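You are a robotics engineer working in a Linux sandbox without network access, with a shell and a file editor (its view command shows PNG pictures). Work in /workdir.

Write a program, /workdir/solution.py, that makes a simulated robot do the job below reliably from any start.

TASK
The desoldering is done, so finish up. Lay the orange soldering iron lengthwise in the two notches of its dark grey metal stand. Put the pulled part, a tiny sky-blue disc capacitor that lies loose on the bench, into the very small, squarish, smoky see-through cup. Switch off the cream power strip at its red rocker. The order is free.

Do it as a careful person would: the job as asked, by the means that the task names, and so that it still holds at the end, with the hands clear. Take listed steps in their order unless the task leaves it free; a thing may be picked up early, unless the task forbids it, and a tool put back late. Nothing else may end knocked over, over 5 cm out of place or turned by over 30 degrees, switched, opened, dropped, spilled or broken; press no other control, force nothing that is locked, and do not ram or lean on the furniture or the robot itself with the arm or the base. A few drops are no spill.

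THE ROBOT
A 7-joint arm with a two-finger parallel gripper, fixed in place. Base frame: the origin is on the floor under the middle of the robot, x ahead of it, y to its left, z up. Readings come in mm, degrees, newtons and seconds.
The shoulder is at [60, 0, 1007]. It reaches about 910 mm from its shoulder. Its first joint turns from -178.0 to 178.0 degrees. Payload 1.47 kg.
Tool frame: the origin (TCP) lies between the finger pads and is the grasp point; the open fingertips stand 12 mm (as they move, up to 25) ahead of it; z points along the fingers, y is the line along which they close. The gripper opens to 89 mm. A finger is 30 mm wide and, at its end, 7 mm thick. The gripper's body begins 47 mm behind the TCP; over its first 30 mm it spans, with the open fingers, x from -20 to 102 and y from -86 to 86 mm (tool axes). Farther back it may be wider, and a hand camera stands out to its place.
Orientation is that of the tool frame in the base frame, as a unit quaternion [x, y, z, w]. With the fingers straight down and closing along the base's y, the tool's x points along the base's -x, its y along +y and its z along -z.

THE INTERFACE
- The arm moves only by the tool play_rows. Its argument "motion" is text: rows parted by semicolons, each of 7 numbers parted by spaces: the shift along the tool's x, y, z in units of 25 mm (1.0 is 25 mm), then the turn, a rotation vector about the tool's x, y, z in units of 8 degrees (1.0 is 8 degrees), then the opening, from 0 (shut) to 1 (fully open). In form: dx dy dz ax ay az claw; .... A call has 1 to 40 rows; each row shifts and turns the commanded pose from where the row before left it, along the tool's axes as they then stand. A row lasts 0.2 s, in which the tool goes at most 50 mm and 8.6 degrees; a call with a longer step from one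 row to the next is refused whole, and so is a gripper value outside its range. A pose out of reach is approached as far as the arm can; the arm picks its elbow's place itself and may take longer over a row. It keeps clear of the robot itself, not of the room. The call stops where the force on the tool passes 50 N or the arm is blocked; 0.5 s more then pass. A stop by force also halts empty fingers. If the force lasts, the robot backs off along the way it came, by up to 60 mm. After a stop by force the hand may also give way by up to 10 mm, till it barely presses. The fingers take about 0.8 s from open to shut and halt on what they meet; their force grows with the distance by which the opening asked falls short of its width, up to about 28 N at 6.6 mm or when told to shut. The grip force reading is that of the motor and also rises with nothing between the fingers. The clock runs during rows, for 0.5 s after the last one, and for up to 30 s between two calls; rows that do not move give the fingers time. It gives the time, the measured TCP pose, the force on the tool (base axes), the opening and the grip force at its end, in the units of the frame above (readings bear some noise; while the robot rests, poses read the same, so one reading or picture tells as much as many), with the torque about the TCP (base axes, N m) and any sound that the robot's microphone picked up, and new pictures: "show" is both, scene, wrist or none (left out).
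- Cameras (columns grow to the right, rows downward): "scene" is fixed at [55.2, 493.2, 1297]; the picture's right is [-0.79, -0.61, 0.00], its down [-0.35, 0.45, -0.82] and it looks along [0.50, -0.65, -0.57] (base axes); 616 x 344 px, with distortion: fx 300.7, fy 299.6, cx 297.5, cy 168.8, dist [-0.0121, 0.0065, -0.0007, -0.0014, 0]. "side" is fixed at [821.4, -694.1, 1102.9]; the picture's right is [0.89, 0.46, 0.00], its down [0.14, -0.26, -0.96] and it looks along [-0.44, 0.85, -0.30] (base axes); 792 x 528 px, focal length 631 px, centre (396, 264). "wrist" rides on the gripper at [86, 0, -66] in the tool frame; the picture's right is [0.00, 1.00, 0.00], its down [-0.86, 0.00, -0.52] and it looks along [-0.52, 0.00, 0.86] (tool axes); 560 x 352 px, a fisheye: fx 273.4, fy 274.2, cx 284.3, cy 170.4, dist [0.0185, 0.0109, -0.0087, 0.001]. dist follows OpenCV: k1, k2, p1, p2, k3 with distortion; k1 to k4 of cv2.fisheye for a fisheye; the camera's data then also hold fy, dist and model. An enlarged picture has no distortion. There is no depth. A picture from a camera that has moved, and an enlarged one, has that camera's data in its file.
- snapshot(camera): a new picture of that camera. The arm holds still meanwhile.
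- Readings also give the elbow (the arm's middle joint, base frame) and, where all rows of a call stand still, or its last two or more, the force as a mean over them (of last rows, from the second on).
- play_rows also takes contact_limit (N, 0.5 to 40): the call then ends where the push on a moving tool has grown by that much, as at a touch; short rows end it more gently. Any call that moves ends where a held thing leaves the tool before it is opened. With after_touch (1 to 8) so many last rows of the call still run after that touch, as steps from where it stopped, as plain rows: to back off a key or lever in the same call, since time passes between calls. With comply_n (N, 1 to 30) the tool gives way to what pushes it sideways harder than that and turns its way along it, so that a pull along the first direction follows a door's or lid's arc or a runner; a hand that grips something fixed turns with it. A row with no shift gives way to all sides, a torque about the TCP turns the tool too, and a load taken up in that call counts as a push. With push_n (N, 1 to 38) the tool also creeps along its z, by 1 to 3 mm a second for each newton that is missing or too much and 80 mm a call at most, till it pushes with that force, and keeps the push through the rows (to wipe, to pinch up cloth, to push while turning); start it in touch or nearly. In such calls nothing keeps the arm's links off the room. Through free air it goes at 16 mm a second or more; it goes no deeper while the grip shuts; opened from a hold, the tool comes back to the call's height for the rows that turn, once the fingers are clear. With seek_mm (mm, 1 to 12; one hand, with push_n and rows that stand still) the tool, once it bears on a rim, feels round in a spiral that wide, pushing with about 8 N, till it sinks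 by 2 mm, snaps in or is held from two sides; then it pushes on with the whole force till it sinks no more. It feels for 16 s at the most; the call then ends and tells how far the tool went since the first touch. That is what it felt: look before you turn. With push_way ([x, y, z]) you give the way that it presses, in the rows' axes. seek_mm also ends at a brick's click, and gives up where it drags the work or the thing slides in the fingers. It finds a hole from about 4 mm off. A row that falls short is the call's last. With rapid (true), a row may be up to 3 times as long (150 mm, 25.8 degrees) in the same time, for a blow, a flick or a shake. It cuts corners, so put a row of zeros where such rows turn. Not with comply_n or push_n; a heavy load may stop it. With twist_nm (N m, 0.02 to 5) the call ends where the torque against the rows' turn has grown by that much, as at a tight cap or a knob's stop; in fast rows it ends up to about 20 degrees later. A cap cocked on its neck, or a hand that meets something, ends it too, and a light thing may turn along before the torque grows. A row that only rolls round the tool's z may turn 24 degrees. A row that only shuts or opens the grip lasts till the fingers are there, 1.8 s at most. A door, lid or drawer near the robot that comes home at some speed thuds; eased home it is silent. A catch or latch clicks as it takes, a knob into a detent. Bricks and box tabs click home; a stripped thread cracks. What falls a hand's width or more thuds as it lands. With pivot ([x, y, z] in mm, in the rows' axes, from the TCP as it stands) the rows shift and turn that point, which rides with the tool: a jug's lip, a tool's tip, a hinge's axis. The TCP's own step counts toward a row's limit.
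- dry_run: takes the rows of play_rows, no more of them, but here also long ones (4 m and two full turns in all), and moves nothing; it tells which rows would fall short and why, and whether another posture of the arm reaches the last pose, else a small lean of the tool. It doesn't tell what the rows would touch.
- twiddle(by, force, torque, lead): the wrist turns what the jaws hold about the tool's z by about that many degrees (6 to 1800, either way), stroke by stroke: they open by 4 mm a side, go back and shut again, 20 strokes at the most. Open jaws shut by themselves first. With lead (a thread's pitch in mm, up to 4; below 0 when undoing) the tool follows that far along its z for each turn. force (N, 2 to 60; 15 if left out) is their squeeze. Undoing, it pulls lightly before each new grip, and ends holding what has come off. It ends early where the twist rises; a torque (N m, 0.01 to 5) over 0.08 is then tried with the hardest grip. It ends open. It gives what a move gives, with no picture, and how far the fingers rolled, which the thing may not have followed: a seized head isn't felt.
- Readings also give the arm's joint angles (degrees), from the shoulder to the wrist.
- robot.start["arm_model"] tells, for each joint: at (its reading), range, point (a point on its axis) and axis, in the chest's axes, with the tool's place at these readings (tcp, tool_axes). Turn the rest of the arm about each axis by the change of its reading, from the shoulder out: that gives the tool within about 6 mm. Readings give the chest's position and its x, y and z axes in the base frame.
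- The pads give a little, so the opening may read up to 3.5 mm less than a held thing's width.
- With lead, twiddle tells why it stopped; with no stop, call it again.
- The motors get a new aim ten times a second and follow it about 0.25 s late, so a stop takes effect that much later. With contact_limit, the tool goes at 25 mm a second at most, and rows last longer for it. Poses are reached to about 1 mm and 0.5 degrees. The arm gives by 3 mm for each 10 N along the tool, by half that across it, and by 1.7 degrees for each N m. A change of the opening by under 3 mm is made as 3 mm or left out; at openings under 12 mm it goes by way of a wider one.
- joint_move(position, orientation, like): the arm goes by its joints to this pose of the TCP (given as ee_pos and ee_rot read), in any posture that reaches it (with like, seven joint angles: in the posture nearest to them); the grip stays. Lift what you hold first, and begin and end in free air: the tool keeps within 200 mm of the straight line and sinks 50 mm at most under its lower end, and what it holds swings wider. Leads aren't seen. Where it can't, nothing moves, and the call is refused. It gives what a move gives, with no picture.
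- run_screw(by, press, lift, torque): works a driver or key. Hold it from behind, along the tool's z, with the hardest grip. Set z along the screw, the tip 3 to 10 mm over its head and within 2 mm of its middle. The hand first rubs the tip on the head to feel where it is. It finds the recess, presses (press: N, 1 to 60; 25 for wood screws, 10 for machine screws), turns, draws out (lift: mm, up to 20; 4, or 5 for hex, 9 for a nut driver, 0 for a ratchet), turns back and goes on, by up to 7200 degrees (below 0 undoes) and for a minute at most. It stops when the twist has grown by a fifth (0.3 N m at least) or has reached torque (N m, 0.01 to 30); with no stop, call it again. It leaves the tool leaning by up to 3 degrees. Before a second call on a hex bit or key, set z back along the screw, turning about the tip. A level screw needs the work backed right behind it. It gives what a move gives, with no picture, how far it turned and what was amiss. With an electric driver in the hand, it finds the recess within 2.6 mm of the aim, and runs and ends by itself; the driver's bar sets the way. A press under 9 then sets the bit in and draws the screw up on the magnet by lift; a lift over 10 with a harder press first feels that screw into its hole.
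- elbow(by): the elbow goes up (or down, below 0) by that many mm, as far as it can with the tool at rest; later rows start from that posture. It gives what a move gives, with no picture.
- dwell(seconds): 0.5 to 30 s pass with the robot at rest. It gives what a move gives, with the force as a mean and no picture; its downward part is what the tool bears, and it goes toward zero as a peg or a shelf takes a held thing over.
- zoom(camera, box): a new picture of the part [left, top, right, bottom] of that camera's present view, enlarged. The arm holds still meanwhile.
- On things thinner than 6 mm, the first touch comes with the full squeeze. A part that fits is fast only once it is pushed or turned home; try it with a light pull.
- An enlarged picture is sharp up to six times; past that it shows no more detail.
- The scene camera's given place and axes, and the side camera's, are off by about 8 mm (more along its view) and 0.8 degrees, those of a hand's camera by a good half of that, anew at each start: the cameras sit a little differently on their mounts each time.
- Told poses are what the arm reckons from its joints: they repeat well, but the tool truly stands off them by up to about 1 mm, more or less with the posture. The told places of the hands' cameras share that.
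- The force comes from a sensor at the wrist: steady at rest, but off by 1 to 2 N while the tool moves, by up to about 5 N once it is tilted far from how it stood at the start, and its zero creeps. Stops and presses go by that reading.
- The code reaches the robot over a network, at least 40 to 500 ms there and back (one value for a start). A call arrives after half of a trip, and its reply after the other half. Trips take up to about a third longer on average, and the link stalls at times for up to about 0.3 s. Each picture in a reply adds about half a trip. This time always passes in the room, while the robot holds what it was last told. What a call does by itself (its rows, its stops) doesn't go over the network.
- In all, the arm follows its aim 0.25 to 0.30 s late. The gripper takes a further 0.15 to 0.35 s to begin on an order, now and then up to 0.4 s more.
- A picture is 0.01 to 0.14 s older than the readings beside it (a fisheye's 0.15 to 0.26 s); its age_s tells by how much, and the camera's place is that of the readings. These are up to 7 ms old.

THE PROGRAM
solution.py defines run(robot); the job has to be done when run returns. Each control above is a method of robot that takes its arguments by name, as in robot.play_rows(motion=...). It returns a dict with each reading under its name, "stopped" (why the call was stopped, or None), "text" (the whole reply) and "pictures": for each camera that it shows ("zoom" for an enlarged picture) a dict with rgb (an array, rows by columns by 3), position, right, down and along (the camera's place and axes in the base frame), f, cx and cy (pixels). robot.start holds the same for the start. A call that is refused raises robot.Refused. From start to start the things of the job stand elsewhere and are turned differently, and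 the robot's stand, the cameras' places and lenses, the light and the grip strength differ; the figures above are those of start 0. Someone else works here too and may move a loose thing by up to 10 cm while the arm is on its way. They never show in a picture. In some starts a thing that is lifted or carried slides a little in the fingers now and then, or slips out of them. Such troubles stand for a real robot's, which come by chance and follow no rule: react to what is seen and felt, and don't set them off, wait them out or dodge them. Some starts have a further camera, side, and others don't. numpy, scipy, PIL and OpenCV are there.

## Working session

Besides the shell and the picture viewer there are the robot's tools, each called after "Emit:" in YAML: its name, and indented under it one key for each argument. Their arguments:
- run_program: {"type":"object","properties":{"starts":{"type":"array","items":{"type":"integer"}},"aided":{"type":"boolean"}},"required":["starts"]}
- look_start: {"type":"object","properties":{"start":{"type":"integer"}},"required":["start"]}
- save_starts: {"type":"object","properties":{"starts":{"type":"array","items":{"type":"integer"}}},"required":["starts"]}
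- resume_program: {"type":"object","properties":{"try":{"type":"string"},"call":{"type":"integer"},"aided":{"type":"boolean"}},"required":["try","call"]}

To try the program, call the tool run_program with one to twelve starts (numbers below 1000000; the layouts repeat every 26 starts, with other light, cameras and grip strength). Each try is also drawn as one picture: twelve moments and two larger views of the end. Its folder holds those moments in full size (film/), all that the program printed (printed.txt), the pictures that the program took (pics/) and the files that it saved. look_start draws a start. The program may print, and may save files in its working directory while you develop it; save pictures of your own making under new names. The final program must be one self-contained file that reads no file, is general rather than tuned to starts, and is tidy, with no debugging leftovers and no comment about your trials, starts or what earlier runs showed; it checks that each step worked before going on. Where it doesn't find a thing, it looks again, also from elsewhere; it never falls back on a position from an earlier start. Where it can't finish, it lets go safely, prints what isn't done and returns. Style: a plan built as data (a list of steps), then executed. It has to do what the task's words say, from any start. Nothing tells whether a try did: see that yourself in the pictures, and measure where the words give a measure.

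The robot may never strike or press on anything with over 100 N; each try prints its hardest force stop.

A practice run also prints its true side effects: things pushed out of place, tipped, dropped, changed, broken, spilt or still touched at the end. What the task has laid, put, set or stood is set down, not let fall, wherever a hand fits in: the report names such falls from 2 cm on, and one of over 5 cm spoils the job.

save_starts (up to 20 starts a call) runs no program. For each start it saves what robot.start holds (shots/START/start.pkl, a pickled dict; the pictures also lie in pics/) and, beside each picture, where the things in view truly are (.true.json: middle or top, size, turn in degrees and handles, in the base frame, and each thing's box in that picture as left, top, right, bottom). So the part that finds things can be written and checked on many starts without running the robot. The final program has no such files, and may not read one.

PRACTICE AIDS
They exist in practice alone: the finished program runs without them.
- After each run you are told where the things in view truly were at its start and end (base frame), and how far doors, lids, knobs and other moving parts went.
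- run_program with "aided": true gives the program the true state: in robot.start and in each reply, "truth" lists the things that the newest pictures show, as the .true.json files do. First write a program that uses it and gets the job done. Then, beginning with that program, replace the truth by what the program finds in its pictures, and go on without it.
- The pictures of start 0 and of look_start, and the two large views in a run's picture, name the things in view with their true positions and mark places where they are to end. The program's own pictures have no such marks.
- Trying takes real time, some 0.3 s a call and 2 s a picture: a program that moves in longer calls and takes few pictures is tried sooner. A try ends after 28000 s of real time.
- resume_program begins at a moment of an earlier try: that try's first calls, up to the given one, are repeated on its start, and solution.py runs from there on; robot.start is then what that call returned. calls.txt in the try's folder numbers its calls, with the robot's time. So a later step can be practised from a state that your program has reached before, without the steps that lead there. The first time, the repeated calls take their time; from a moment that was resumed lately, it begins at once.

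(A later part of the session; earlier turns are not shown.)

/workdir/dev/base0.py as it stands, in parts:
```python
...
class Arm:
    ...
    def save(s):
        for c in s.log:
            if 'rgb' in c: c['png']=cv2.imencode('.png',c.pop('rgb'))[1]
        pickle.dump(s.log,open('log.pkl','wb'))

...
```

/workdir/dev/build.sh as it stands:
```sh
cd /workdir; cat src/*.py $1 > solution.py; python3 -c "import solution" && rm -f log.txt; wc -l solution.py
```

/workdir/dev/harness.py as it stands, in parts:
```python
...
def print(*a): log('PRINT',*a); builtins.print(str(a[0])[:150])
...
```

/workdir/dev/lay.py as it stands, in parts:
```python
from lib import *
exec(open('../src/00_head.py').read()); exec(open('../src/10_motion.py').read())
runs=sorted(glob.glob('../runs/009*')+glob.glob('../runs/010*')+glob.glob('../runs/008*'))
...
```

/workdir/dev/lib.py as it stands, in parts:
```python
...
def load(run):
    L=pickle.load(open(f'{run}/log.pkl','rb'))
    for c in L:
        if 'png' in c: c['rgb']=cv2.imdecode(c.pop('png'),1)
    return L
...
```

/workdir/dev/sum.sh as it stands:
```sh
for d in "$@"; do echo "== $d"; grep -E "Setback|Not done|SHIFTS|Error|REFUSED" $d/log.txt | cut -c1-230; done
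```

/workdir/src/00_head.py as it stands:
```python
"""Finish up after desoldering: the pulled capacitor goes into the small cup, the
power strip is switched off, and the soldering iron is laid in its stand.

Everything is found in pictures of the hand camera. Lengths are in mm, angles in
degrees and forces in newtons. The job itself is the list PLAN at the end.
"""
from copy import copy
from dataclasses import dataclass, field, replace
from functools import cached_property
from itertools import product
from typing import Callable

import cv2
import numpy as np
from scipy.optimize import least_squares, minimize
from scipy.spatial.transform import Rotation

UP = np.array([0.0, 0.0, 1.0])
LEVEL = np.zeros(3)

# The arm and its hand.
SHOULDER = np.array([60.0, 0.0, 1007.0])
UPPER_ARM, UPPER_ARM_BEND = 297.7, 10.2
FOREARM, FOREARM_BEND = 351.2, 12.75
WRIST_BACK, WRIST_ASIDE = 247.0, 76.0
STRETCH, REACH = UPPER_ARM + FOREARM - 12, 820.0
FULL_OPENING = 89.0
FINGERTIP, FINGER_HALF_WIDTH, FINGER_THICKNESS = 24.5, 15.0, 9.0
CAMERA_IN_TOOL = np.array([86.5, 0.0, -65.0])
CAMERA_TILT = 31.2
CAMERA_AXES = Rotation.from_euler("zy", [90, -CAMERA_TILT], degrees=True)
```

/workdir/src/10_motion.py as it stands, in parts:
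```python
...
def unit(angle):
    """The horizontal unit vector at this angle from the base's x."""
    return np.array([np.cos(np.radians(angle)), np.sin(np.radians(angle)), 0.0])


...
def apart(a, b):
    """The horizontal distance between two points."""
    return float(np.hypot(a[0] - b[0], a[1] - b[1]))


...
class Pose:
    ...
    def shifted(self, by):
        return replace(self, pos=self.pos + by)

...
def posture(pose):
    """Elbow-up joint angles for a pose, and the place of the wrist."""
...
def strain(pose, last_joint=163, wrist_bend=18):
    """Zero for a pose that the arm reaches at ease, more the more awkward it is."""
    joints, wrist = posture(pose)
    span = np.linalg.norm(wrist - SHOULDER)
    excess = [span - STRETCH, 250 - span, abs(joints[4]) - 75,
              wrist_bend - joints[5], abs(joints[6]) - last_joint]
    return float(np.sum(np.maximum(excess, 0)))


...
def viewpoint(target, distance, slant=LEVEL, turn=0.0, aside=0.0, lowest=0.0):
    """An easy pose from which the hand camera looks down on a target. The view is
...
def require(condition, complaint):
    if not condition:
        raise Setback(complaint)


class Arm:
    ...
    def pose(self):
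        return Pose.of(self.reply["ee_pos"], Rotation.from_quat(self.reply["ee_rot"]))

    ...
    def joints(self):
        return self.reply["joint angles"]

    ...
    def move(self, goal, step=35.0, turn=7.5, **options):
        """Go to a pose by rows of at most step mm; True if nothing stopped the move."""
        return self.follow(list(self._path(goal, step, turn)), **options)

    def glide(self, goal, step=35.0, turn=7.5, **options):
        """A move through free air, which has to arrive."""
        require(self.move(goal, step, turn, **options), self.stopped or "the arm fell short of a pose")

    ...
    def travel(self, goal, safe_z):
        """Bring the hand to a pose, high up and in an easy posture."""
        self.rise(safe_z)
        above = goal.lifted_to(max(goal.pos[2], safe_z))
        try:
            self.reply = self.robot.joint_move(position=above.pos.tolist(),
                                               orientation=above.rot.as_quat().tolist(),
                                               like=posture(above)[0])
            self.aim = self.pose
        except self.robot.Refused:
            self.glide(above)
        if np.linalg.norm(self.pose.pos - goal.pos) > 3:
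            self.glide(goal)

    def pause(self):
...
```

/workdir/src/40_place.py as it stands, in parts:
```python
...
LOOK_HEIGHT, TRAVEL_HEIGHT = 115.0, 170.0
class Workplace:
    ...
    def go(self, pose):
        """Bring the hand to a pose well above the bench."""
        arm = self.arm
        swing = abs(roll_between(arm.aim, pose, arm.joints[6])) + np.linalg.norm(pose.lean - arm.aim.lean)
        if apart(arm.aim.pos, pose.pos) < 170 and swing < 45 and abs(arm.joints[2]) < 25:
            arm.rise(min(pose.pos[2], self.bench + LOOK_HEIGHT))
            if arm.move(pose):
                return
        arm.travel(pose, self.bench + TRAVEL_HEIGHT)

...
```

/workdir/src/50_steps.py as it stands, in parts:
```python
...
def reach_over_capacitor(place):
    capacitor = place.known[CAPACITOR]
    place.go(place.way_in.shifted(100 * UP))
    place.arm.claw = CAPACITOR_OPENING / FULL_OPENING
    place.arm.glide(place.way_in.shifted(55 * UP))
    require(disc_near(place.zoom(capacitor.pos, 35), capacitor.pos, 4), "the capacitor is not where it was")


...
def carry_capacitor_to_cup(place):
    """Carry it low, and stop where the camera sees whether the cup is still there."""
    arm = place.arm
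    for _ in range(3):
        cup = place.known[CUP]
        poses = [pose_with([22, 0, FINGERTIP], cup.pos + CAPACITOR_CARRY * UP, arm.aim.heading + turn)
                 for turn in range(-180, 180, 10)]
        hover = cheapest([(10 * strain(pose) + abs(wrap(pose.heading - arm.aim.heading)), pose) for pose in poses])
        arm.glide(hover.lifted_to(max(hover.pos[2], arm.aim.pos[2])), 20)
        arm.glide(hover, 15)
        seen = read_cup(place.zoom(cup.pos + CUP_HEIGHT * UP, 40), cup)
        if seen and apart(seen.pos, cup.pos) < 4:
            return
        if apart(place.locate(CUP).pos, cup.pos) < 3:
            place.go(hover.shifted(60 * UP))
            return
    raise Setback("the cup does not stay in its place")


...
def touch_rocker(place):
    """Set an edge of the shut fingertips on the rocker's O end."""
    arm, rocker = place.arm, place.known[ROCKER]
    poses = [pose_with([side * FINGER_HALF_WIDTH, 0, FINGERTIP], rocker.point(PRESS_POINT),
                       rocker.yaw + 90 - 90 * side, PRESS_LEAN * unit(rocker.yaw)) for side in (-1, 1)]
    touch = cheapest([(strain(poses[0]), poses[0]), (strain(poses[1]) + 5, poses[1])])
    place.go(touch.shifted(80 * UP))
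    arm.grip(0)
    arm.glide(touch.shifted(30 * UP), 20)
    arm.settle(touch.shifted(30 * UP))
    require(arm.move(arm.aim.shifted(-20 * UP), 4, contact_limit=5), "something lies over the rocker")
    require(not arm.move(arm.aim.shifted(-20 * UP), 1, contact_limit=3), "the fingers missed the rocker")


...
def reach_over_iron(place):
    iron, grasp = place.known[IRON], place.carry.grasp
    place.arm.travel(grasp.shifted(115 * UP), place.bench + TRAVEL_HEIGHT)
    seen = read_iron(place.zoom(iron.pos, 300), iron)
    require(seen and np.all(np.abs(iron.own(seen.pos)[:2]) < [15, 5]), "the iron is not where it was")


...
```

```bash
cd /workdir; sh dev/sum.sh runs/024_* | uniq; grep -n "iron_is_in_stand" runs/024_start21/log.txt | head -3; awk '/STEP plan_carry/{c++} c>=1 && c<=2' runs/024_start21/log.txt | grep -v "^  pic" | cut -c1-220 | head -70
```

```text
== runs/024_start14
PRINT Setback while trying to lay the iron in its stand: stopped in row 5: the held thing left the tool; the commanded pose is now the measured one
SHIFTS [] cap [-4.  0. -4.] iron [1.7 0.2 0. ] 0.0 tilt 1 cuptilt 0 sw -12.0 pics 58 calls 265 t 416.8 cpu 23
== runs/024_start17
SHIFTS [('board', 14, 15), ('wire', 13, 0)] cap [ 0.  1. -4.] iron [-0.2 -0.1  0. ] 0.0 tilt 2 cuptilt 0 sw -12.0 pics 53 calls 233 t 343.7 cpu 20
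== runs/024_start18
SHIFTS [] cap [ 2.  3. -4.] iron [-0.   0.6  1. ] 0.0 tilt 17 cuptilt 0 sw -12.0 pics 53 calls 238 t 365.8 cpu 21
== runs/024_start19
SHIFTS [] cap [ 2.  1. -4.] iron [ 1.2 -1.1  0. ] 0.0 tilt 13 cuptilt 0 sw -12.0 pics 53 calls 242 t 370.6 cpu 21
== runs/024_start20
SHIFTS [('control', 12, 9)] cap [ 1.  1. -4.] iron [ 1.2  0.3 -0. ] 0.0 tilt 4 cuptilt 0 sw -12.0 pics 53 calls 231 t 328.5 cpu 21
== runs/024_start21
  REFUSED joint_move it found no way there; nothing moved
PRINT Setback while trying to lay the iron in its stand: the arm fell short of a pose
  REFUSED joint_move it found no way there; nothing moved
PRINT Setback while trying to lay the iron in its stand: the arm fell short of a pose
  REFUSED joint_move it found no way there; nothing moved
PRINT Setback while trying to lay the iron in its stand: the arm fell short of a pose
  REFUSED joint_move it found no way there; nothing moved
PRINT Setback while trying to lay the iron in its stand: the arm fell short of a pose
  REFUSED joint_move it found no way there; nothing moved
PRINT Setback while trying to lay the iron in its stand: the arm fell short of a pose
  REFUSED joint_move it found no way there; nothing moved
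PRINT Setback while trying to lay the iron in its stand: the arm fell short of a pose
  REFUSED joint_move it found no way there; nothing moved
PRINT Setback while trying to lay the iron in its stand: the arm fell short of a pose
  REFUSED joint_move it found no way there; nothing moved
PRINT Setback while trying to lay the iron in its stand: the arm fell short of a pose
  REFUSED joint_move it found no way there; nothing moved
PRINT Setback while trying to lay the iron in its stand: the arm fell short of a pose
  REFUSED joint_move it found no way there; nothing moved
PRINT Setback while trying to lay the iron in its stand: the arm fell short of a pose
  REFUSED joint_move it found no way there; nothing moved
PRINT Setback while trying to lay the iron in its stand: the arm fell short of a pose
  REFUSED joint_move it found no way there; nothing moved
PRINT Setback while trying to lay the iron in its stand: the arm fell short of a pose
PRINT Not done: lay the iron in its stand.
SHIFTS [] cap [ 1.  1. -4.] iron [ 2.5 -2.7  3. ] 1.0 tilt 9 cuptilt 0 sw -12.0 pics 85 calls 400 t 685.4 cpu 32
== runs/024_start22
SHIFTS [] cap [ 4. -1. -4.] iron [0.3 0.2 0. ] 0.0 tilt 3 cuptilt 0 sw -12.0 pics 52 calls 231 t 333.8 cpu 20
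== runs/024_start23
SHIFTS [] cap [ 1.  2. -2.] iron [ 2.1 -0.   0. ] -1.0 tilt 1 cuptilt 0 sw -12.0 pics 56 calls 246 t 451.1 cpu 22
== runs/024_start24
SHIFTS [] cap [ 3.  0. -4.] iron [-0.6  0.5  0. ] 0.0 tilt 4 cuptilt 0 sw -12.0 pics 52 calls 237 t 363.1 cpu 21
== runs/024_start25
SHIFTS [] cap [ 0.  2. -4.] iron [ 2.   0.7 -0. ] 0.0 tilt 3 cuptilt 0 sw -12.0 pics 52 calls 232 t 377.6 cpu 20
173:STEP iron_is_in_stand
187:CHECK iron_is_in_stand False
219:STEP iron_is_in_stand
STEP plan_carry
CARRY -1 Pose(pos=array([ 19.3, 582. , 751.8]), heading=230.12685358068768, lean=array([0., 0., 0.])) 39 roll 70 top 911
STEP reach_over_iron
  183 joint 1 315.2 [19.1, 582.2, 890.8] F [0.1, 0.6, 0.0] w 88.8 J [93, 26, 1, 95, -1, 59, 44] 
  184 play_ 1 316.4 [19.7, 581.9, 866.3] F [0.4, 0.0, 0.1] w 88.8 J [93, 27, 1, 97, -1, 55, 44] 
STEP pick_up_iron
  187 play_ 5 320.4 [19.4, 582.0, 816.3] F [0.4, 0.4, 0.2] w 54.7 J [93, 32, 2, 100, -1, 49, 44] 
  188 play_ 13 323.9 [19.5, 582.1, 751.4] F [0.3, 0.5, 0.5] w 54.7 J [92, 38, 2, 100, -2, 41, 45] 
  189 play_ 1 326.1 [19.4, 582.0, 751.6] F [0.2, 0.4, 0.4] w 28.8 J [92, 38, 2, 100, -2, 41, 45] 
  190 play_ 8 328.6 [19.7, 581.3, 841.4] F [0.4, 0.0, -1.2] w 28.8 J [92, 29, 3, 99, -2, 52, 45] 
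STEP carry_iron_to_stand
  191 play_ 39 337.3 [227.9, 424.2, 860.0] F [0.1, 0.5, -1.1] w 28.8 J [62, 6, 6, 129, -1, 45, -51] 
STEP lower_iron_into_notches
  194 play_ 10 342.9 [153.9, 381.8, 835.3] F [0.6, 0.1, -1.2] w 28.8 J [66, -2, 11, 144, 0, 38, -44] 
AHEAD 19.7 [ 20.8  -0.1 -13.2]
  197 play_ 3 346.4 [154.4, 382.3, 815.4] F [0.5, 0.1, -1.1] w 28.8 J [65, 1, 11, 144, -1, 35, -43] 
  198 play_ 1 347.5 [153.7, 383.0, 816.3] F [0.6, 0.4, -0.8] w 28.8 J [65, 1, 11, 144, 0, 35, -43] 
  199 play_ 33 352.2 [154.4, 382.7, 792.1] F [0.9, 0.5, -0.8] w 28.8 J [65, 5, 11, 145, -2, 30, -42] ['stopped in row 19: the force on the tool changed by as much as was asked; the commanded po']
  200 play_ 16 354.3 [154.2, 382.6, 787.2] F [1.4, 1.1, 0.0] w 28.5 J [65, 6, 11, 145, -3, 30, -42] ['stopped in row 6: the force on the tool changed by as much as was asked; the commanded pos']
STEP let_go_of_iron
  201 play_ 1 355.8 [154.1, 382.6, 787.2] F [0.3, -0.1, -0.1] w 31.2 J [65, 6, 11, 145, -3, 30, -42] 
  202 play_ 1 357.3 [154.1, 382.7, 787.3] F [0.2, 0.4, 0.0] w 34.4 J [65, 6, 11, 145, -3, 30, -42] 
  203 play_ 1 359.0 [154.1, 382.7, 787.3] F [0.3, -0.1, 0.1] w 37.1 J [65, 6, 11, 145, -3, 30, -42] 
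  204 play_ 1 360.6 [154.1, 382.7, 787.3] F [0.2, 0.0, 0.0] w 40.3 J [65, 6, 11, 145, -3, 30, -42] 
  205 play_ 1 362.2 [154.1, 382.7, 787.3] F [0.2, 0.1, 0.2] w 50.4 J [65, 6, 11, 145, -3, 30, -42] 
  206 play_ 3 363.7 [153.8, 382.0, 817.3] F [0.5, 0.0, 0.1] w 50.4 J [65, 1, 12, 144, -1, 35, -44] 
  207 play_ 2 365.1 [153.5, 381.6, 855.8] F [-0.1, -0.7, -0.2] w 50.4 J [64, -5, 12, 142, 1, 42, -45] 
  208 play_ 1 366.7 [153.4, 382.0, 856.2] F [0.1, -0.1, 0.2] w 88.8 J [64, -5, 12, 142, 1, 42, -45] 
STEP iron_is_in_stand
  209 play_ 2 368.1 [154.0, 382.1, 890.5] F [0.5, -0.2, 0.7] w 88.8 J [64, -9, 12, 140, 2, 49, -46] 
  210 joint 1 371.2 [111.7, 379.1, 960.5] F [1.1, 1.2, 0.1] w 88.8 J [87, -32, 3, 156, -33, 35, 64] 
LOCATED the iron's stand [137.2 408.3 720.8] yaw 119.2 rise 0.0 score 0.77 pics 1 ERR [ 0.2 -0.3  0.8] 0.2 0.0
  213 play_ 4 375.3 [120.2, 361.9, 969.9] F [0.6, 0.9, -0.1] w 88.8 J [82, -32, 10, 152, -30, 47, 79] 
  216 joint 1 381.1 [194.5, 400.9, 952.8] F [0.7, 0.4, 0.3] w 88.8 J [64, -18, 1, 144, 26, 41, -27] 
  REFUSED joint_move it found no way there; nothing moved
  220 play_ 13 388.7 [61.6, 355.5, 935.1] F [1.3, 1.7, 0.0] w 88.8 J [110, -26, 2, 157, -58, 55, 113] ['out of reach, approached as far as the arm can: row 13 (row 13: the arm would meet the rob']
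PRINT Setback while trying to lay the iron in its stand: the arm fell short of a pose
  221 play_ 1 389.8 [61.7, 355.6, 935.1] F [1.3, 1.6, 0.0] w 88.8 J [110, -26, 2, 157, -58, 55, 113] 
  222 play_ 3 391.7 [61.1, 356.3, 965.7] F [1.6, 1.4, -0.2] w 88.8 J [132, -31, -16, 154, -61, 67, 112] 
  223 play_ 1 392.9 [61.2, 356.2, 965.2] F [1.7, 1.4, -0.1] w 88.8 J [132, -31, -16, 154, -61, 67, 113] 
STEP iron_is_in_stand
  224 play_ 5 394.9 [111.3, 378.3, 960.9] F [1.4, 0.9, 0.4] w 88.8 J [130, -39, -36, 153, -60, 54, 82] 
LOCATED the iron's stand [137.1 408.  720.8] yaw 119.2 rise 0.0 score 0.77 pics 1 ERR [-0.  -0.1  0.8] 0.2 0.0
  227 joint 1 399.1 [119.5, 361.6, 970.1] F [1.1, 0.9, 0.3] w 88.8 J [92, -31, 2, 152, -36, 50, 84] 
  230 joint 1 405.0 [194.9, 401.9, 953.3] F [0.5, 0.3, 0.3] w 88.8 J [64, -18, 1, 144, 26, 41, -27] 
  REFUSED joint_move it found no way there; nothing moved
  234 play_ 13 412.2 [60.6, 357.1, 934.2] F [1.5, 1.3, 0.4] w 88.8 J [105, -26, 6, 157, -57, 52, 112] ['out of reach, approached as far as the arm can: row 13 (row 13: the arm would meet the rob']
PRINT Setback while trying to lay the iron in its stand: the arm fell short of a pose
  235 play_ 1 413.3 [60.7, 357.3, 934.3] F [1.6, 1.3, 0.2] w 88.8 J [105, -26, 6, 157, -57, 52, 112] 
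  236 play_ 3 415.3 [60.4, 357.3, 965.0] F [1.1, 1.2, 0.0] w 88.8 J [130, -31, -14, 154, -61, 65, 112] 
  237 play_ 1 416.4 [60.5, 357.4, 964.7] F [1.0, 1.6, -0.3] w 88.8 J [130, -30, -14, 154, -61, 65, 112] 
STEP iron_is_in_stand
  238 play_ 4 418.1 [110.9, 377.6, 960.5] F [1.1, 1.4, -0.2] w 88.8 J [128, -38, -34, 153, -58, 52, 82] 
LOCATED the iron's stand [137.  407.9 720.8] yaw 118.9 rise 0.0 score 0.78 pics 1 ERR [-0.1  0.1  0.8] -0.1 0.0
  241 joint 1 422.3 [119.7, 361.6, 969.8] F [1.1, 1.6, 0.3] w 88.8 J [92, -31, 2, 152, -36, 50, 84] 
  244 joint 1 428.2 [193.4, 402.4, 952.7] F [0.8, 0.4, -0.1] w 88.8 J [65, -18, 1, 144, 26, 41, -27] 
  REFUSED joint_move it found no way there; nothing moved
  248 play_ 13 435.6 [59.8, 357.5, 934.3] F [1.1, 1.3, 0.2] w 88.8 J [110, -26, 2, 156, -58, 54, 113] ['out of reach, approached as far as the arm can: row 13 (row 13: the arm would meet the rob']
PRINT Setback while trying to lay the iron in its stand: the arm fell short of a pose
  249 play_ 1 436.7 [60.0, 357.6, 934.5] F [1.2, 1.2, 0.2] w 88.8 J [110, -26, 2, 156, -58, 54, 113] 
  250 play_ 3 438.7 [59.8, 357.0, 964.5] F [1.5, 1.5, 0.0] w 88.8 J [133, -31, -17, 154, -62, 67, 113] 
  251 play_ 1 439.9 [60.0, 357.2, 964.2] F [1.6, 1.8, 0.0] w 88.8 J [133, -31, -17, 154, -62, 67, 113] 
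STEP iron_is_in_stand
  252 play_ 4 441.6 [111.7, 377.3, 961.2] F [1.0, 1.0, 0.1] w 88.8 J [131, -40, -36, 153, -60, 54, 83] 
LOCATED the iron's stand [137.1 408.2 720.8] yaw 119.1 rise 0.0 score 0.77 pics 1 ERR [ 0.1 -0.2  0.8] 0.1 0.0
  255 joint 1 446.0 [119.6, 362.3, 970.4] F [0.8, 1.0, 0.2] w 88.8 J [92, -31, 2, 152, -35, 50, 84] 
  258 joint 1 451.9 [194.6, 401.8, 953.3] F [0.5, 0.3, 0.6] w 88.8 J [64, -18, 1, 144, 26, 41, -27] 
  REFUSED joint_move it found no way there; nothing moved
  262 play_ 13 459.1 [60.8, 356.7, 934.4] F [1.4, 1.1, 0.3] w 88.8 J [110, -26, 2, 157, -58, 54, 112] ['out of reach, approached as far as the arm can: row 13 (row 13: the arm would meet the rob']
PRINT Setback while trying to lay the iron in its stand: the arm fell short of a pose
```

View /workdir/runs/024_start21/film.png

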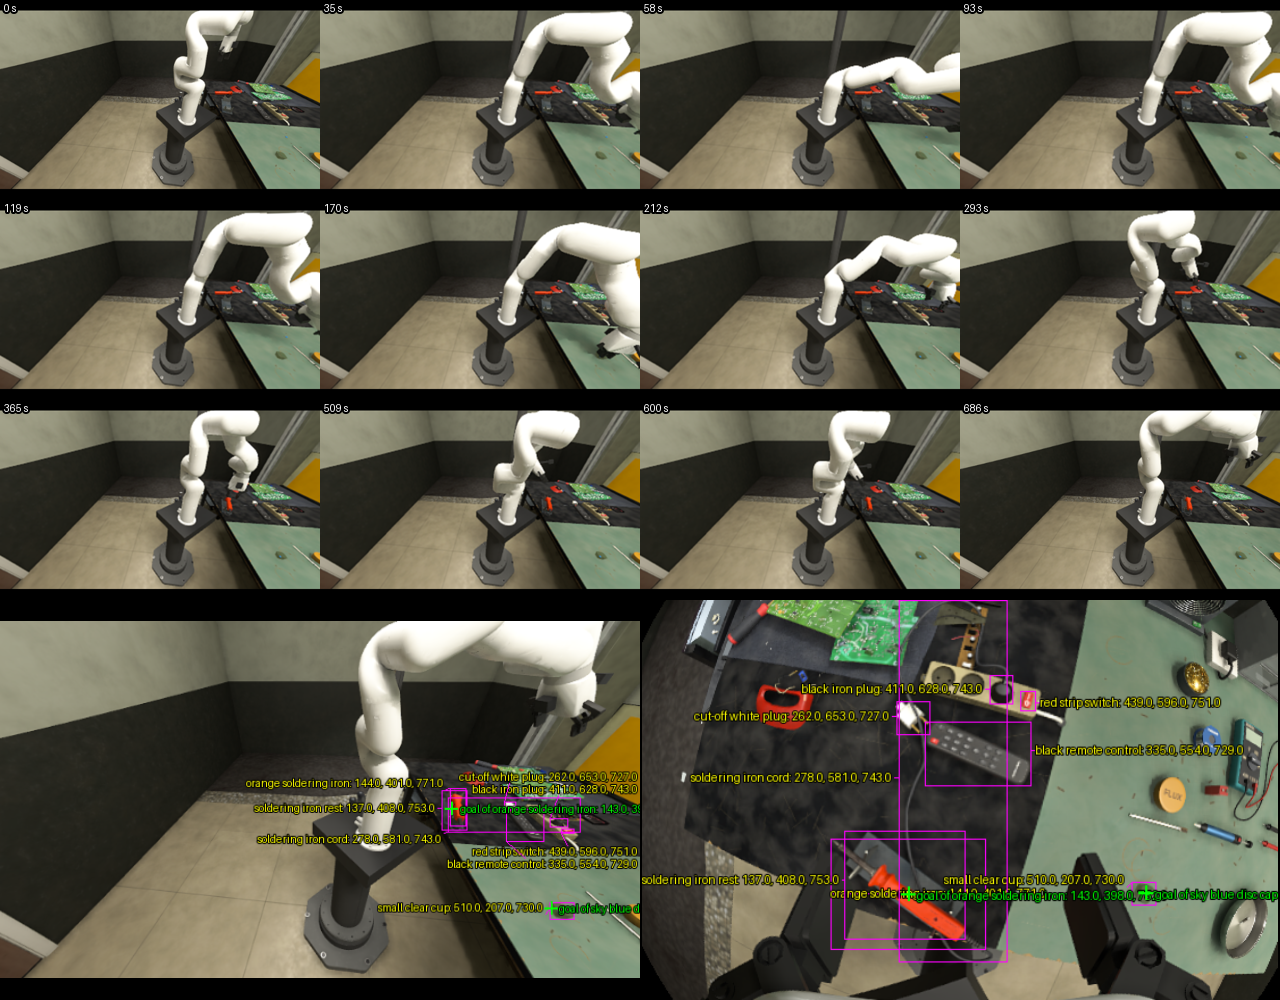

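```bash
cd /workdir; grep -E "LOCATED|CAL" runs/024_start21/log.txt | head -12; ls runs/024_start21; grep -i -m3 "would meet" runs/024_start21/calls.txt | cut -c1-600; grep -h "out of reach" runs/02[0-4]_*/log.txt | cut -c1-240 | sort | uniq | head -30; grep -c REFUSED runs/02[0-4]_*/log.txt | grep -v ":0"
```

```text
LOCATED the capacitor [499.9 403.3 722.9] yaw 138.0 rise 0.0 score 0.51 pics 3 ERR [1.  0.1 0.9] -2.0 0.0
CAL [2.03, -0.29, -7.56, -0.0, 0.09, -0.09] [501.4 401.7 722.8] [0.1 0.2 0.  0.2 0.2 0.1 0.1 0.1 0.2]
LOCATED the cup [510.2 206.5 720.8] yaw 39.1 rise 0.0 score 0.94 pics 2 ERR [0.1 0.5 0.8] -179.9 0.0
LOCATED the capacitor [501.4 401.7 723.3] yaw 138.0 rise 0.0 score 0.53 pics 2 ERR [-1.3  0.3  1.3] -2.0 0.0
LOCATED the cup [510.1 206.6 720.8] yaw 39.2 rise 0.0 score 0.94 pics 1 ERR [0.2 0.4 0.8] -179.8 0.0
LOCATED the strip's rocker [440.3 596.2 755.8] yaw 49.8 rise -10.2 score 0.00 pics 4 ERR [-0.6 -0.7  0.7] 0.3 -12.0
LOCATED the strip's rocker [440.4 596.2 755.8] yaw 49.7 rise -10.9 score 0.00 pics 3 ERR [-0.5 -0.8  0.7] 0.2 -12.0
LOCATED the strip's rocker [438.8 594.4 755.8] yaw 49.8 rise 12.7 score 0.00 pics 2 ERR [ 0.2 -1.   0.8] 0.4 12.0
LOCATED the iron's stand [138.1 409.8 720.8] yaw 120.1 rise 0.0 score 0.95 pics 2 ERR [-0.3  0.   0.8] 0.1 0.0
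LOCATED the iron [ 32.1 597.3 739.2] yaw 50.1 rise 2.4 score 0.00 pics 3 ERR [-0.4 -0.5  1.2] 0.1 0.0
LOCATED the iron's stand [137.2 408.3 720.8] yaw 119.2 rise 0.0 score 0.77 pics 1 ERR [ 0.2 -0.3  0.8] 0.2 0.0
LOCATED the iron's stand [137.1 408.  720.8] yaw 119.2 rise 0.0 score 0.77 pics 1 ERR [-0.  -0.1  0.8] 0.2 0.0
calls.txt
film
film.png
log.pkl
log.txt
pics
printed.txt
solution.py
  124 play_ 40 204.9 [347.3, 629.2, 965.4] F [0.2, -0.3, -1.3] w 27.3 J [68, 59, -8, 27, 7, 94, 136] ['out of reach, approached as far as the arm can: row 19 (row 19: the arm is stretched; shor']
  13 play_ 16 19.3 [486.4, 151.0, 841.9] F [0.0, 0.3, 0.2] w 88.9 J [118, 45, -79, 147, 58, 14, -6] ['out of reach, approached as far as the arm can: row 14 (row 14: the arm would meet the rob']
  157 play_ 40 280.2 [349.1, 629.0, 966.8] F [0.1, -0.5, -0.9] w 27.3 J [67, 62, -8, 21, 7, 96, 137] ['out of reach, approached as far as the arm can: row 19 (row 19: the arm is stretched; shor']
  190 play_ 40 354.5 [349.5, 628.7, 966.9] F [-0.3, -0.5, -0.7] w 27.3 J [67, 62, -7, 22, 7, 96, 137] ['out of reach, approached as far as the arm can: row 19 (row 19: the arm is stretched; shor']
  220 play_ 13 388.7 [61.6, 355.5, 935.1] F [1.3, 1.7, 0.0] w 88.8 J [110, -26, 2, 157, -58, 55, 113] ['out of reach, approached as far as the arm can: row 13 (row 13: the arm would meet the rob']
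  223 play_ 40 429.1 [347.7, 628.3, 966.9] F [0.0, 0.1, -0.5] w 27.3 J [67, 64, -8, 19, 7, 98, 137] ['out of reach, approached as far as the arm can: row 19 (row 19: the arm is stretched; shor']
  234 play_ 13 412.2 [60.6, 357.1, 934.2] F [1.5, 1.3, 0.4] w 88.8 J [105, -26, 6, 157, -57, 52, 112] ['out of reach, approached as far as the arm can: row 13 (row 13: the arm would meet the rob']
  248 play_ 13 435.6 [59.8, 357.5, 934.3] F [1.1, 1.3, 0.2] w 88.8 J [110, -26, 2, 156, -58, 54, 113] ['out of reach, approached as far as the arm can: row 13 (row 13: the arm would meet the rob']
  256 play_ 40 502.2 [347.7, 628.3, 968.3] F [0.4, -0.5, -1.2] w 27.3 J [67, 62, -8, 21, 7, 97, 137] ['out of reach, approached as far as the arm can: row 20 (row 20: the arm is stretched; shor']
  262 play_ 13 459.1 [60.8, 356.7, 934.4] F [1.4, 1.1, 0.3] w 88.8 J [110, -26, 2, 157, -58, 54, 112] ['out of reach, approached as far as the arm can: row 13 (row 13: the arm would meet the rob']
  276 play_ 13 482.4 [59.2, 358.3, 934.7] F [1.6, 1.7, 0.2] w 88.8 J [110, -26, 2, 156, -58, 54, 112] ['out of reach, approached as far as the arm can: row 13 (row 13: the arm would meet the rob']
  289 play_ 40 576.1 [347.5, 629.2, 967.8] F [0.8, -0.2, -1.2] w 27.3 J [67, 61, -7, 24, 6, 96, 137] ['out of reach, approached as far as the arm can: row 20 (row 20: the arm is stretched; shor']
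  290 play_ 13 505.9 [61.0, 357.3, 934.8] F [1.5, 1.2, 0.4] w 88.8 J [110, -26, 2, 157, -58, 54, 112] ['out of reach, approached as far as the arm can: row 13 (row 13: the arm would meet the rob']
  304 play_ 13 529.5 [60.4, 355.9, 933.9] F [1.4, 1.1, 0.2] w 88.8 J [117, -26, -4, 157, -60, 57, 115] ['out of reach, approached as far as the arm can: row 13 (row 13: the arm would meet the rob']
  318 play_ 13 553.1 [61.3, 355.7, 935.0] F [1.3, 1.3, 0.8] w 88.8 J [110, -26, 2, 157, -58, 55, 112] ['out of reach, approached as far as the arm can: row 13 (row 13: the arm would meet the rob']
  322 play_ 40 650.2 [346.4, 629.1, 965.8] F [0.1, -0.2, -1.1] w 27.3 J [67, 62, -7, 21, 6, 97, 137] ['out of reach, approached as far as the arm can: row 19 (row 19: the arm is stretched; shor']
  332 play_ 13 576.5 [59.7, 358.0, 934.1] F [1.3, 1.3, 0.3] w 88.8 J [110, -26, 2, 156, -58, 54, 112] ['out of reach, approached as far as the arm can: row 13 (row 13: the arm would meet the rob']
  346 play_ 13 600.2 [59.0, 355.9, 934.5] F [1.2, 0.9, 0.0] w 88.8 J [126, -27, -12, 156, -63, 60, 116] ['out of reach, approached as far as the arm can: row 13 (row 13: the arm would meet the rob']
  355 play_ 40 722.7 [343.5, 630.4, 965.8] F [0.0, -0.2, -0.8] w 27.3 J [67, 64, -8, 18, 7, 98, 136] ['out of reach, approached as far as the arm can: row 18 (row 18: the arm is stretched; shor']
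  360 play_ 13 623.9 [61.2, 357.1, 934.7] F [1.4, 1.1, 0.0] w 88.8 J [103, -27, 8, 157, -56, 52, 111] ['out of reach, approached as far as the arm can: row 13 (row 13: the arm would meet the rob']
  374 play_ 13 646.9 [60.4, 358.5, 934.7] F [1.1, 1.3, 0.5] w 88.8 J [103, -26, 9, 157, -56, 51, 110] ['out of reach, approached as far as the arm can: row 13 (row 13: the arm would meet the rob']
  388 play_ 40 797.5 [344.9, 628.8, 968.4] F [-0.2, 0.1, -0.9] w 27.3 J [67, 59, -7, 28, 6, 94, 135] ['out of reach, approached as far as the arm can: row 19 (row 19: the arm is stretched; shor']
  421 play_ 40 870.7 [345.1, 629.5, 967.3] F [-0.1, 0.2, -0.6] w 27.3 J [67, 62, -8, 21, 7, 97, 135] ['out of reach, approached as far as the arm can: row 19 (row 19: the arm is stretched; shor']
  454 play_ 40 945.5 [344.2, 630.8, 968.7] F [-0.3, -0.2, -0.6] w 27.3 J [68, 58, -8, 29, 7, 93, 135] ['out of reach, approached as far as the arm can: row 19 (row 19: the arm is stretched; shor']
  487 play_ 40 1019.5 [346.7, 629.3, 968.0] F [0.0, 0.2, -0.9] w 27.3 J [66, 64, -7, 17, 6, 98, 137] ['out of reach, approached as far as the arm can: row 20 (row 20: the arm is stretched; shor']
  56 play_ 16 92.2 [481.3, 157.2, 838.7] F [0.2, -0.1, 0.2] w 88.9 J [118, 42, -79, 149, 33, 10, 20] ['out of reach, approached as far as the arm can: row 15 (row 15: the arm would meet the rob']
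  66 play_ 16 112.6 [476.3, 167.4, 838.3] F [0.1, -0.3, 0.2] w 88.9 J [-60, -40, 98, 148, -1, 13, 55] ['out of reach, approached as far as the arm can: row 16 (row 16: the arm would meet the rob']
runs/020_start1/log.txt:5
runs/020_start6/log.txt:1
runs/020_start7/log.txt:2
runs/020_start8/log.txt:1
runs/024_start21/log.txt:12
```

```bash
cd /workdir; python3 - <<'E'
import pickle,numpy as np
from PIL import Image
ims=[]
for s in (21,3,9,12):
    d=pickle.load(open(f'shots/{s}/start.pkl','rb'))
    print(s,{k:np.round(v['position']).tolist() for k,v in d['pictures'].items()}, d['ee_pos'])
    ims.append(Image.fromarray(np.array(d['pictures']['scene']['rgb'])).resize((640,360)))
print([k for k in d.keys()])
print(d['text'][:1500])
W=Image.new('RGB',(1280,720))
for i,m in enumerate(ims): W.paste(m,(i%2*640,i//2*360))
W.save('/tmp/show.png')
E
```

```text
21 {'scene': [393.0, -495.0, 1297.0], 'wrist': [-99.0, 405.0, 1152.0], 'side': [730.0, 913.0, 1366.0]} [-12.7, 405.3, 1087.7]
3 {'scene': [228.0, -645.0, 1297.0], 'wrist': [285.0, -123.0, 1134.0], 'side': [1053.0, 43.0, 1372.0]} [372.0, -122.6, 1069.7]
9 {'scene': [55.0, 495.0, 1455.0], 'wrist': [308.0, -6.0, 1175.0], 'side': [667.0, -292.0, 1440.0]} [394.4, -5.8, 1110.0]
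12 {'scene': [225.0, 496.0, 1454.0], 'wrist': [364.0, -66.0, 1160.0], 'side': [1039.0, -460.0, 1241.0]} [450.1, -65.7, 1095.5]
['stopped', 'text', 'time_s', 'ee_pos', 'ee_rot', 'force', 'torque', 'grip_width', 'grasp_force', 'joint angles', 'elbow', 'chest position', 'chest axes', 'pictures', 'arm_model']
time_s: 0.0
ee_pos: [450.1, -65.7, 1095.5]
ee_rot: [0.0, 1.0, 0.0, 0.0]
force: [0.0, 0.0, 0.0]
torque: [0.0, 0.0, 0.0]
grip_width: 88.8
grasp_force: 0.0
joint angles: [75.1, -43.2, -56.3, 109.6, -35.0, 96.5, -157.0]
elbow: [55.9, -184.2, 1241.0]
chest position: [-0.1, 0.0, 1006.9]
chest axes: [[1.0, 0.0, 0.0], [0.0, 1.0, 0.0], [0.0, 0.0, 1.0]]
```

View /tmp/show.png

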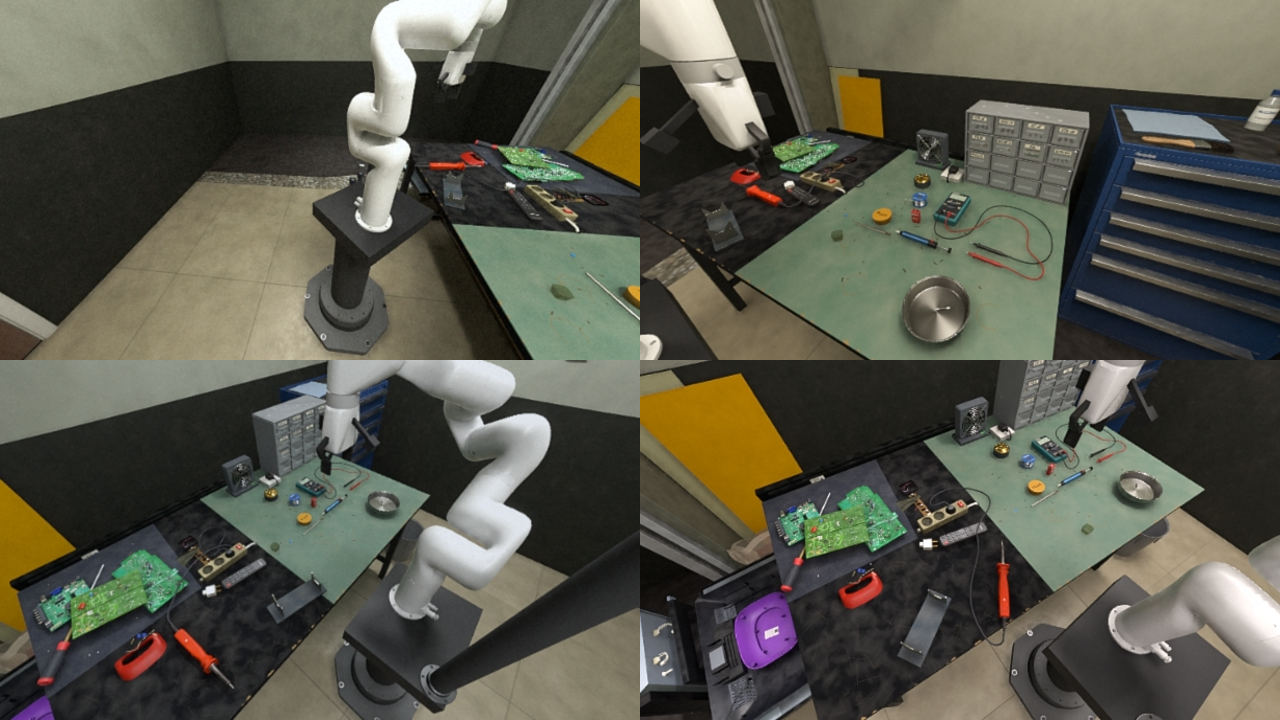

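```bash
cd /workdir; python3 - <<'E'
import pickle,numpy as np,cv2
from PIL import Image
ims=[]
for s in range(0,26):
    d=pickle.load(open(f'shots/{s}/start.pkl','rb'))
    c=d['pictures']['scene']; im=np.array(c['rgb']).copy()
    R=np.array([c['right'],c['down'],c['along']]); 
    def pr(p):
        l=R@(np.array(p,float)-c['position']); 
        if l[2]<50: return None
        return (int(c['cx']+c['f']*l[0]/l[2]),int(c['cy']+c['f']*l[1]/l[2]))
    P=(-70,165)
    pts=[pr([*P,z]) for z in range(650,1500,25)]
    for q in pts:
        if q: cv2.circle(im,q,2,(255,0,0),-1)
    if sum(1 for q in pts if q and 0<q[0]<im.shape[1] and 0<q[1]<im.shape[0])>5: ims.append(Image.fromarray(im).resize((426,240))); print(s,end=' ')
W=Image.new('RGB',(1280,720))
for i,m in enumerate(ims[:9]): W.paste(m,(i%3*426,i//3*240))
W.save('/tmp/show.png')
E
```

```text
0 4 5 6 7 9 10 11 12 14 16 18 19 20 21 23 24 
```

View /tmp/show.png

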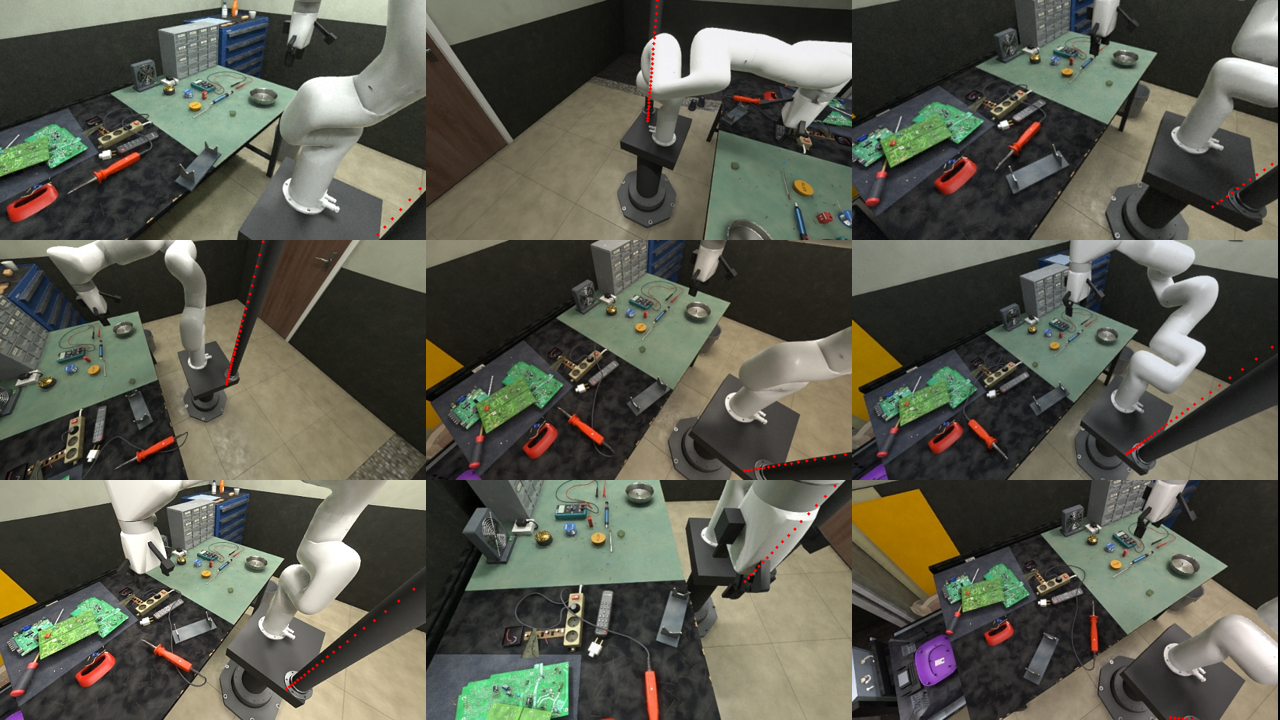

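```bash
cd /workdir; python3 - <<'E'
def sub(f,a,b):
    s=open(f).read(); assert s.count(a)==1,(f,a,s.count(a)); open(f,'w').write(s.replace(a,b))
sub('src/00_head.py',"STRETCH, REACH = UPPER_ARM + FOREARM - 12, 820.0\n","STRETCH, REACH = UPPER_ARM + FOREARM - 12, 820.0\nPEDESTAL_POLE = np.array([-100.0, 180.0])\n")
sub('src/10_motion.py',"""    excess = [span - STRETCH, 250 - span, abs(joints[4]) - 75,
              wrist_bend - joints[5], abs(joints[6]) - last_joint]""","""    excess = [span - STRETCH, 250 - span, 170 - apart(wrist, PEDESTAL_POLE),
              abs(joints[4]) - 75, wrist_bend - joints[5], abs(joints[6]) - last_joint]""")
sub('src/10_motion.py','''        """Bring the hand to a pose, high up and in an easy posture."""''','''        """Bring the hand to a pose, high up and in an easy posture; False if it is out of reach."""''')
sub('src/10_motion.py',"""            self.glide(above)
        if np.linalg.norm(self.pose.pos - goal.pos) > 3:
            self.glide(goal)
""","""            self.move(above)
        require(not self.stopped, self.stopped)
        arrived = np.linalg.norm(self.pose.pos - goal.pos) < 3 or self.move(goal)
        require(not self.stopped, self.stopped)
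        return arrived
""")
sub('src/40_place.py','''        """Bring the hand to a pose well above the bench."""''','''        """Bring the hand to a pose well above the bench; False if it is out of reach."""''')
sub('src/40_place.py',"""            if arm.move(pose):
                return
        arm.travel(pose, self.bench + TRAVEL_HEIGHT)""","""            if arm.move(pose):
                return True
        return arm.travel(pose, self.bench + TRAVEL_HEIGHT)""")
sub('src/50_steps.py',"    place.go(place.way_in.shifted(100 * UP))\n","    require(place.go(place.way_in.shifted(100 * UP)), \"the capacitor is out of reach\")\n")
sub('src/50_steps.py',"            place.go(hover.shifted(60 * UP))\n","            require(place.go(hover.shifted(60 * UP)), \"the cup is out of reach\")\n")
sub('src/50_steps.py',"    place.go(touch.shifted(80 * UP))\n","    require(place.go(touch.shifted(80 * UP)), \"the rocker is out of reach\")\n")
sub('src/50_steps.py',"    place.arm.travel(grasp.shifted(115 * UP), place.bench + TRAVEL_HEIGHT)\n","    require(place.arm.travel(grasp.shifted(115 * UP), place.bench + TRAVEL_HEIGHT), \"the iron is out of reach\")\n")
E
sh dev/build.sh dev/harness.py; cd dev; cat P.py; python3 - <<'E'
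from P import *
import P
t=np.array([144,401,769.])
for pole in ([-100,180],[-1000,0]):
    P.PEDESTAL_POLE[:]=pole
    for sl in (18,-18,0,32):
        v=viewpoint(t,320,slant=sl*unit(120+90),lowest=835)
        j,w=posture(v); print(sl,v.pos.round(),np.round(j),w.round(),apart(w,[-100,180]),strain(v))
E
```

```text
1440 solution.py
import glob as _g
for _f in sorted(_g.glob('/workdir/src/[0-3]*.py')): exec(compile(open(_f).read(),_f,'exec'))
from lib import *
import time
def truth(c,name):
    t=[t for t in c['truth'] or [] if t['name']==name]; return t[0] if t else None
CAP,CUP,IRON,REST,SW,STAND='sky blue disc capacitor','small clear cup','orange soldering iron','iron rest','red strip switch','soldering iron rest'
np.set_printoptions(precision=2,suppress=True,linewidth=200)
18 [196. 396. 986.] [ 64. -22.   0. 141.  23.  47. -24.] [ 180.  250. 1199.] 288.89785195061046 0.0
-18 [120. 348. 985.] [  70.  -37.    0.  153.   26.   50. -102.] [ 131.  196. 1193.] 231.70250268882532 0.0
0 [157. 363. 989.] [ 66. -36.   0. 155.  31.  42. -62.] [ 143.  190. 1181.] 243.66843137155828 0.0
32 [240. 422. 969.] [ 56.  -4.   0. 123.  28.  62. -30.] [ 267.  307. 1200.] 388.11027794098936 0.0
18 [196. 396. 986.] [ 64. -22.   0. 141.  23.  47. -24.] [ 180.  250. 1199.] 288.89785195061046 0.0
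-18 [ 53. 346. 965.] [119. -29.   0. 154. -56.  65. 115.] [ -50.  201. 1153.] 54.13208709201803 0.0
0 [117. 371. 989.] [ 90. -36.   0. 155. -31.  42.  62.] [  60.  208. 1181.] 162.27622726150807 0.0
32 [240. 422. 969.] [ 56.  -4.   0. 123.  28.  62. -30.] [ 267.  307. 1200.] 388.11027794098936 0.0
```

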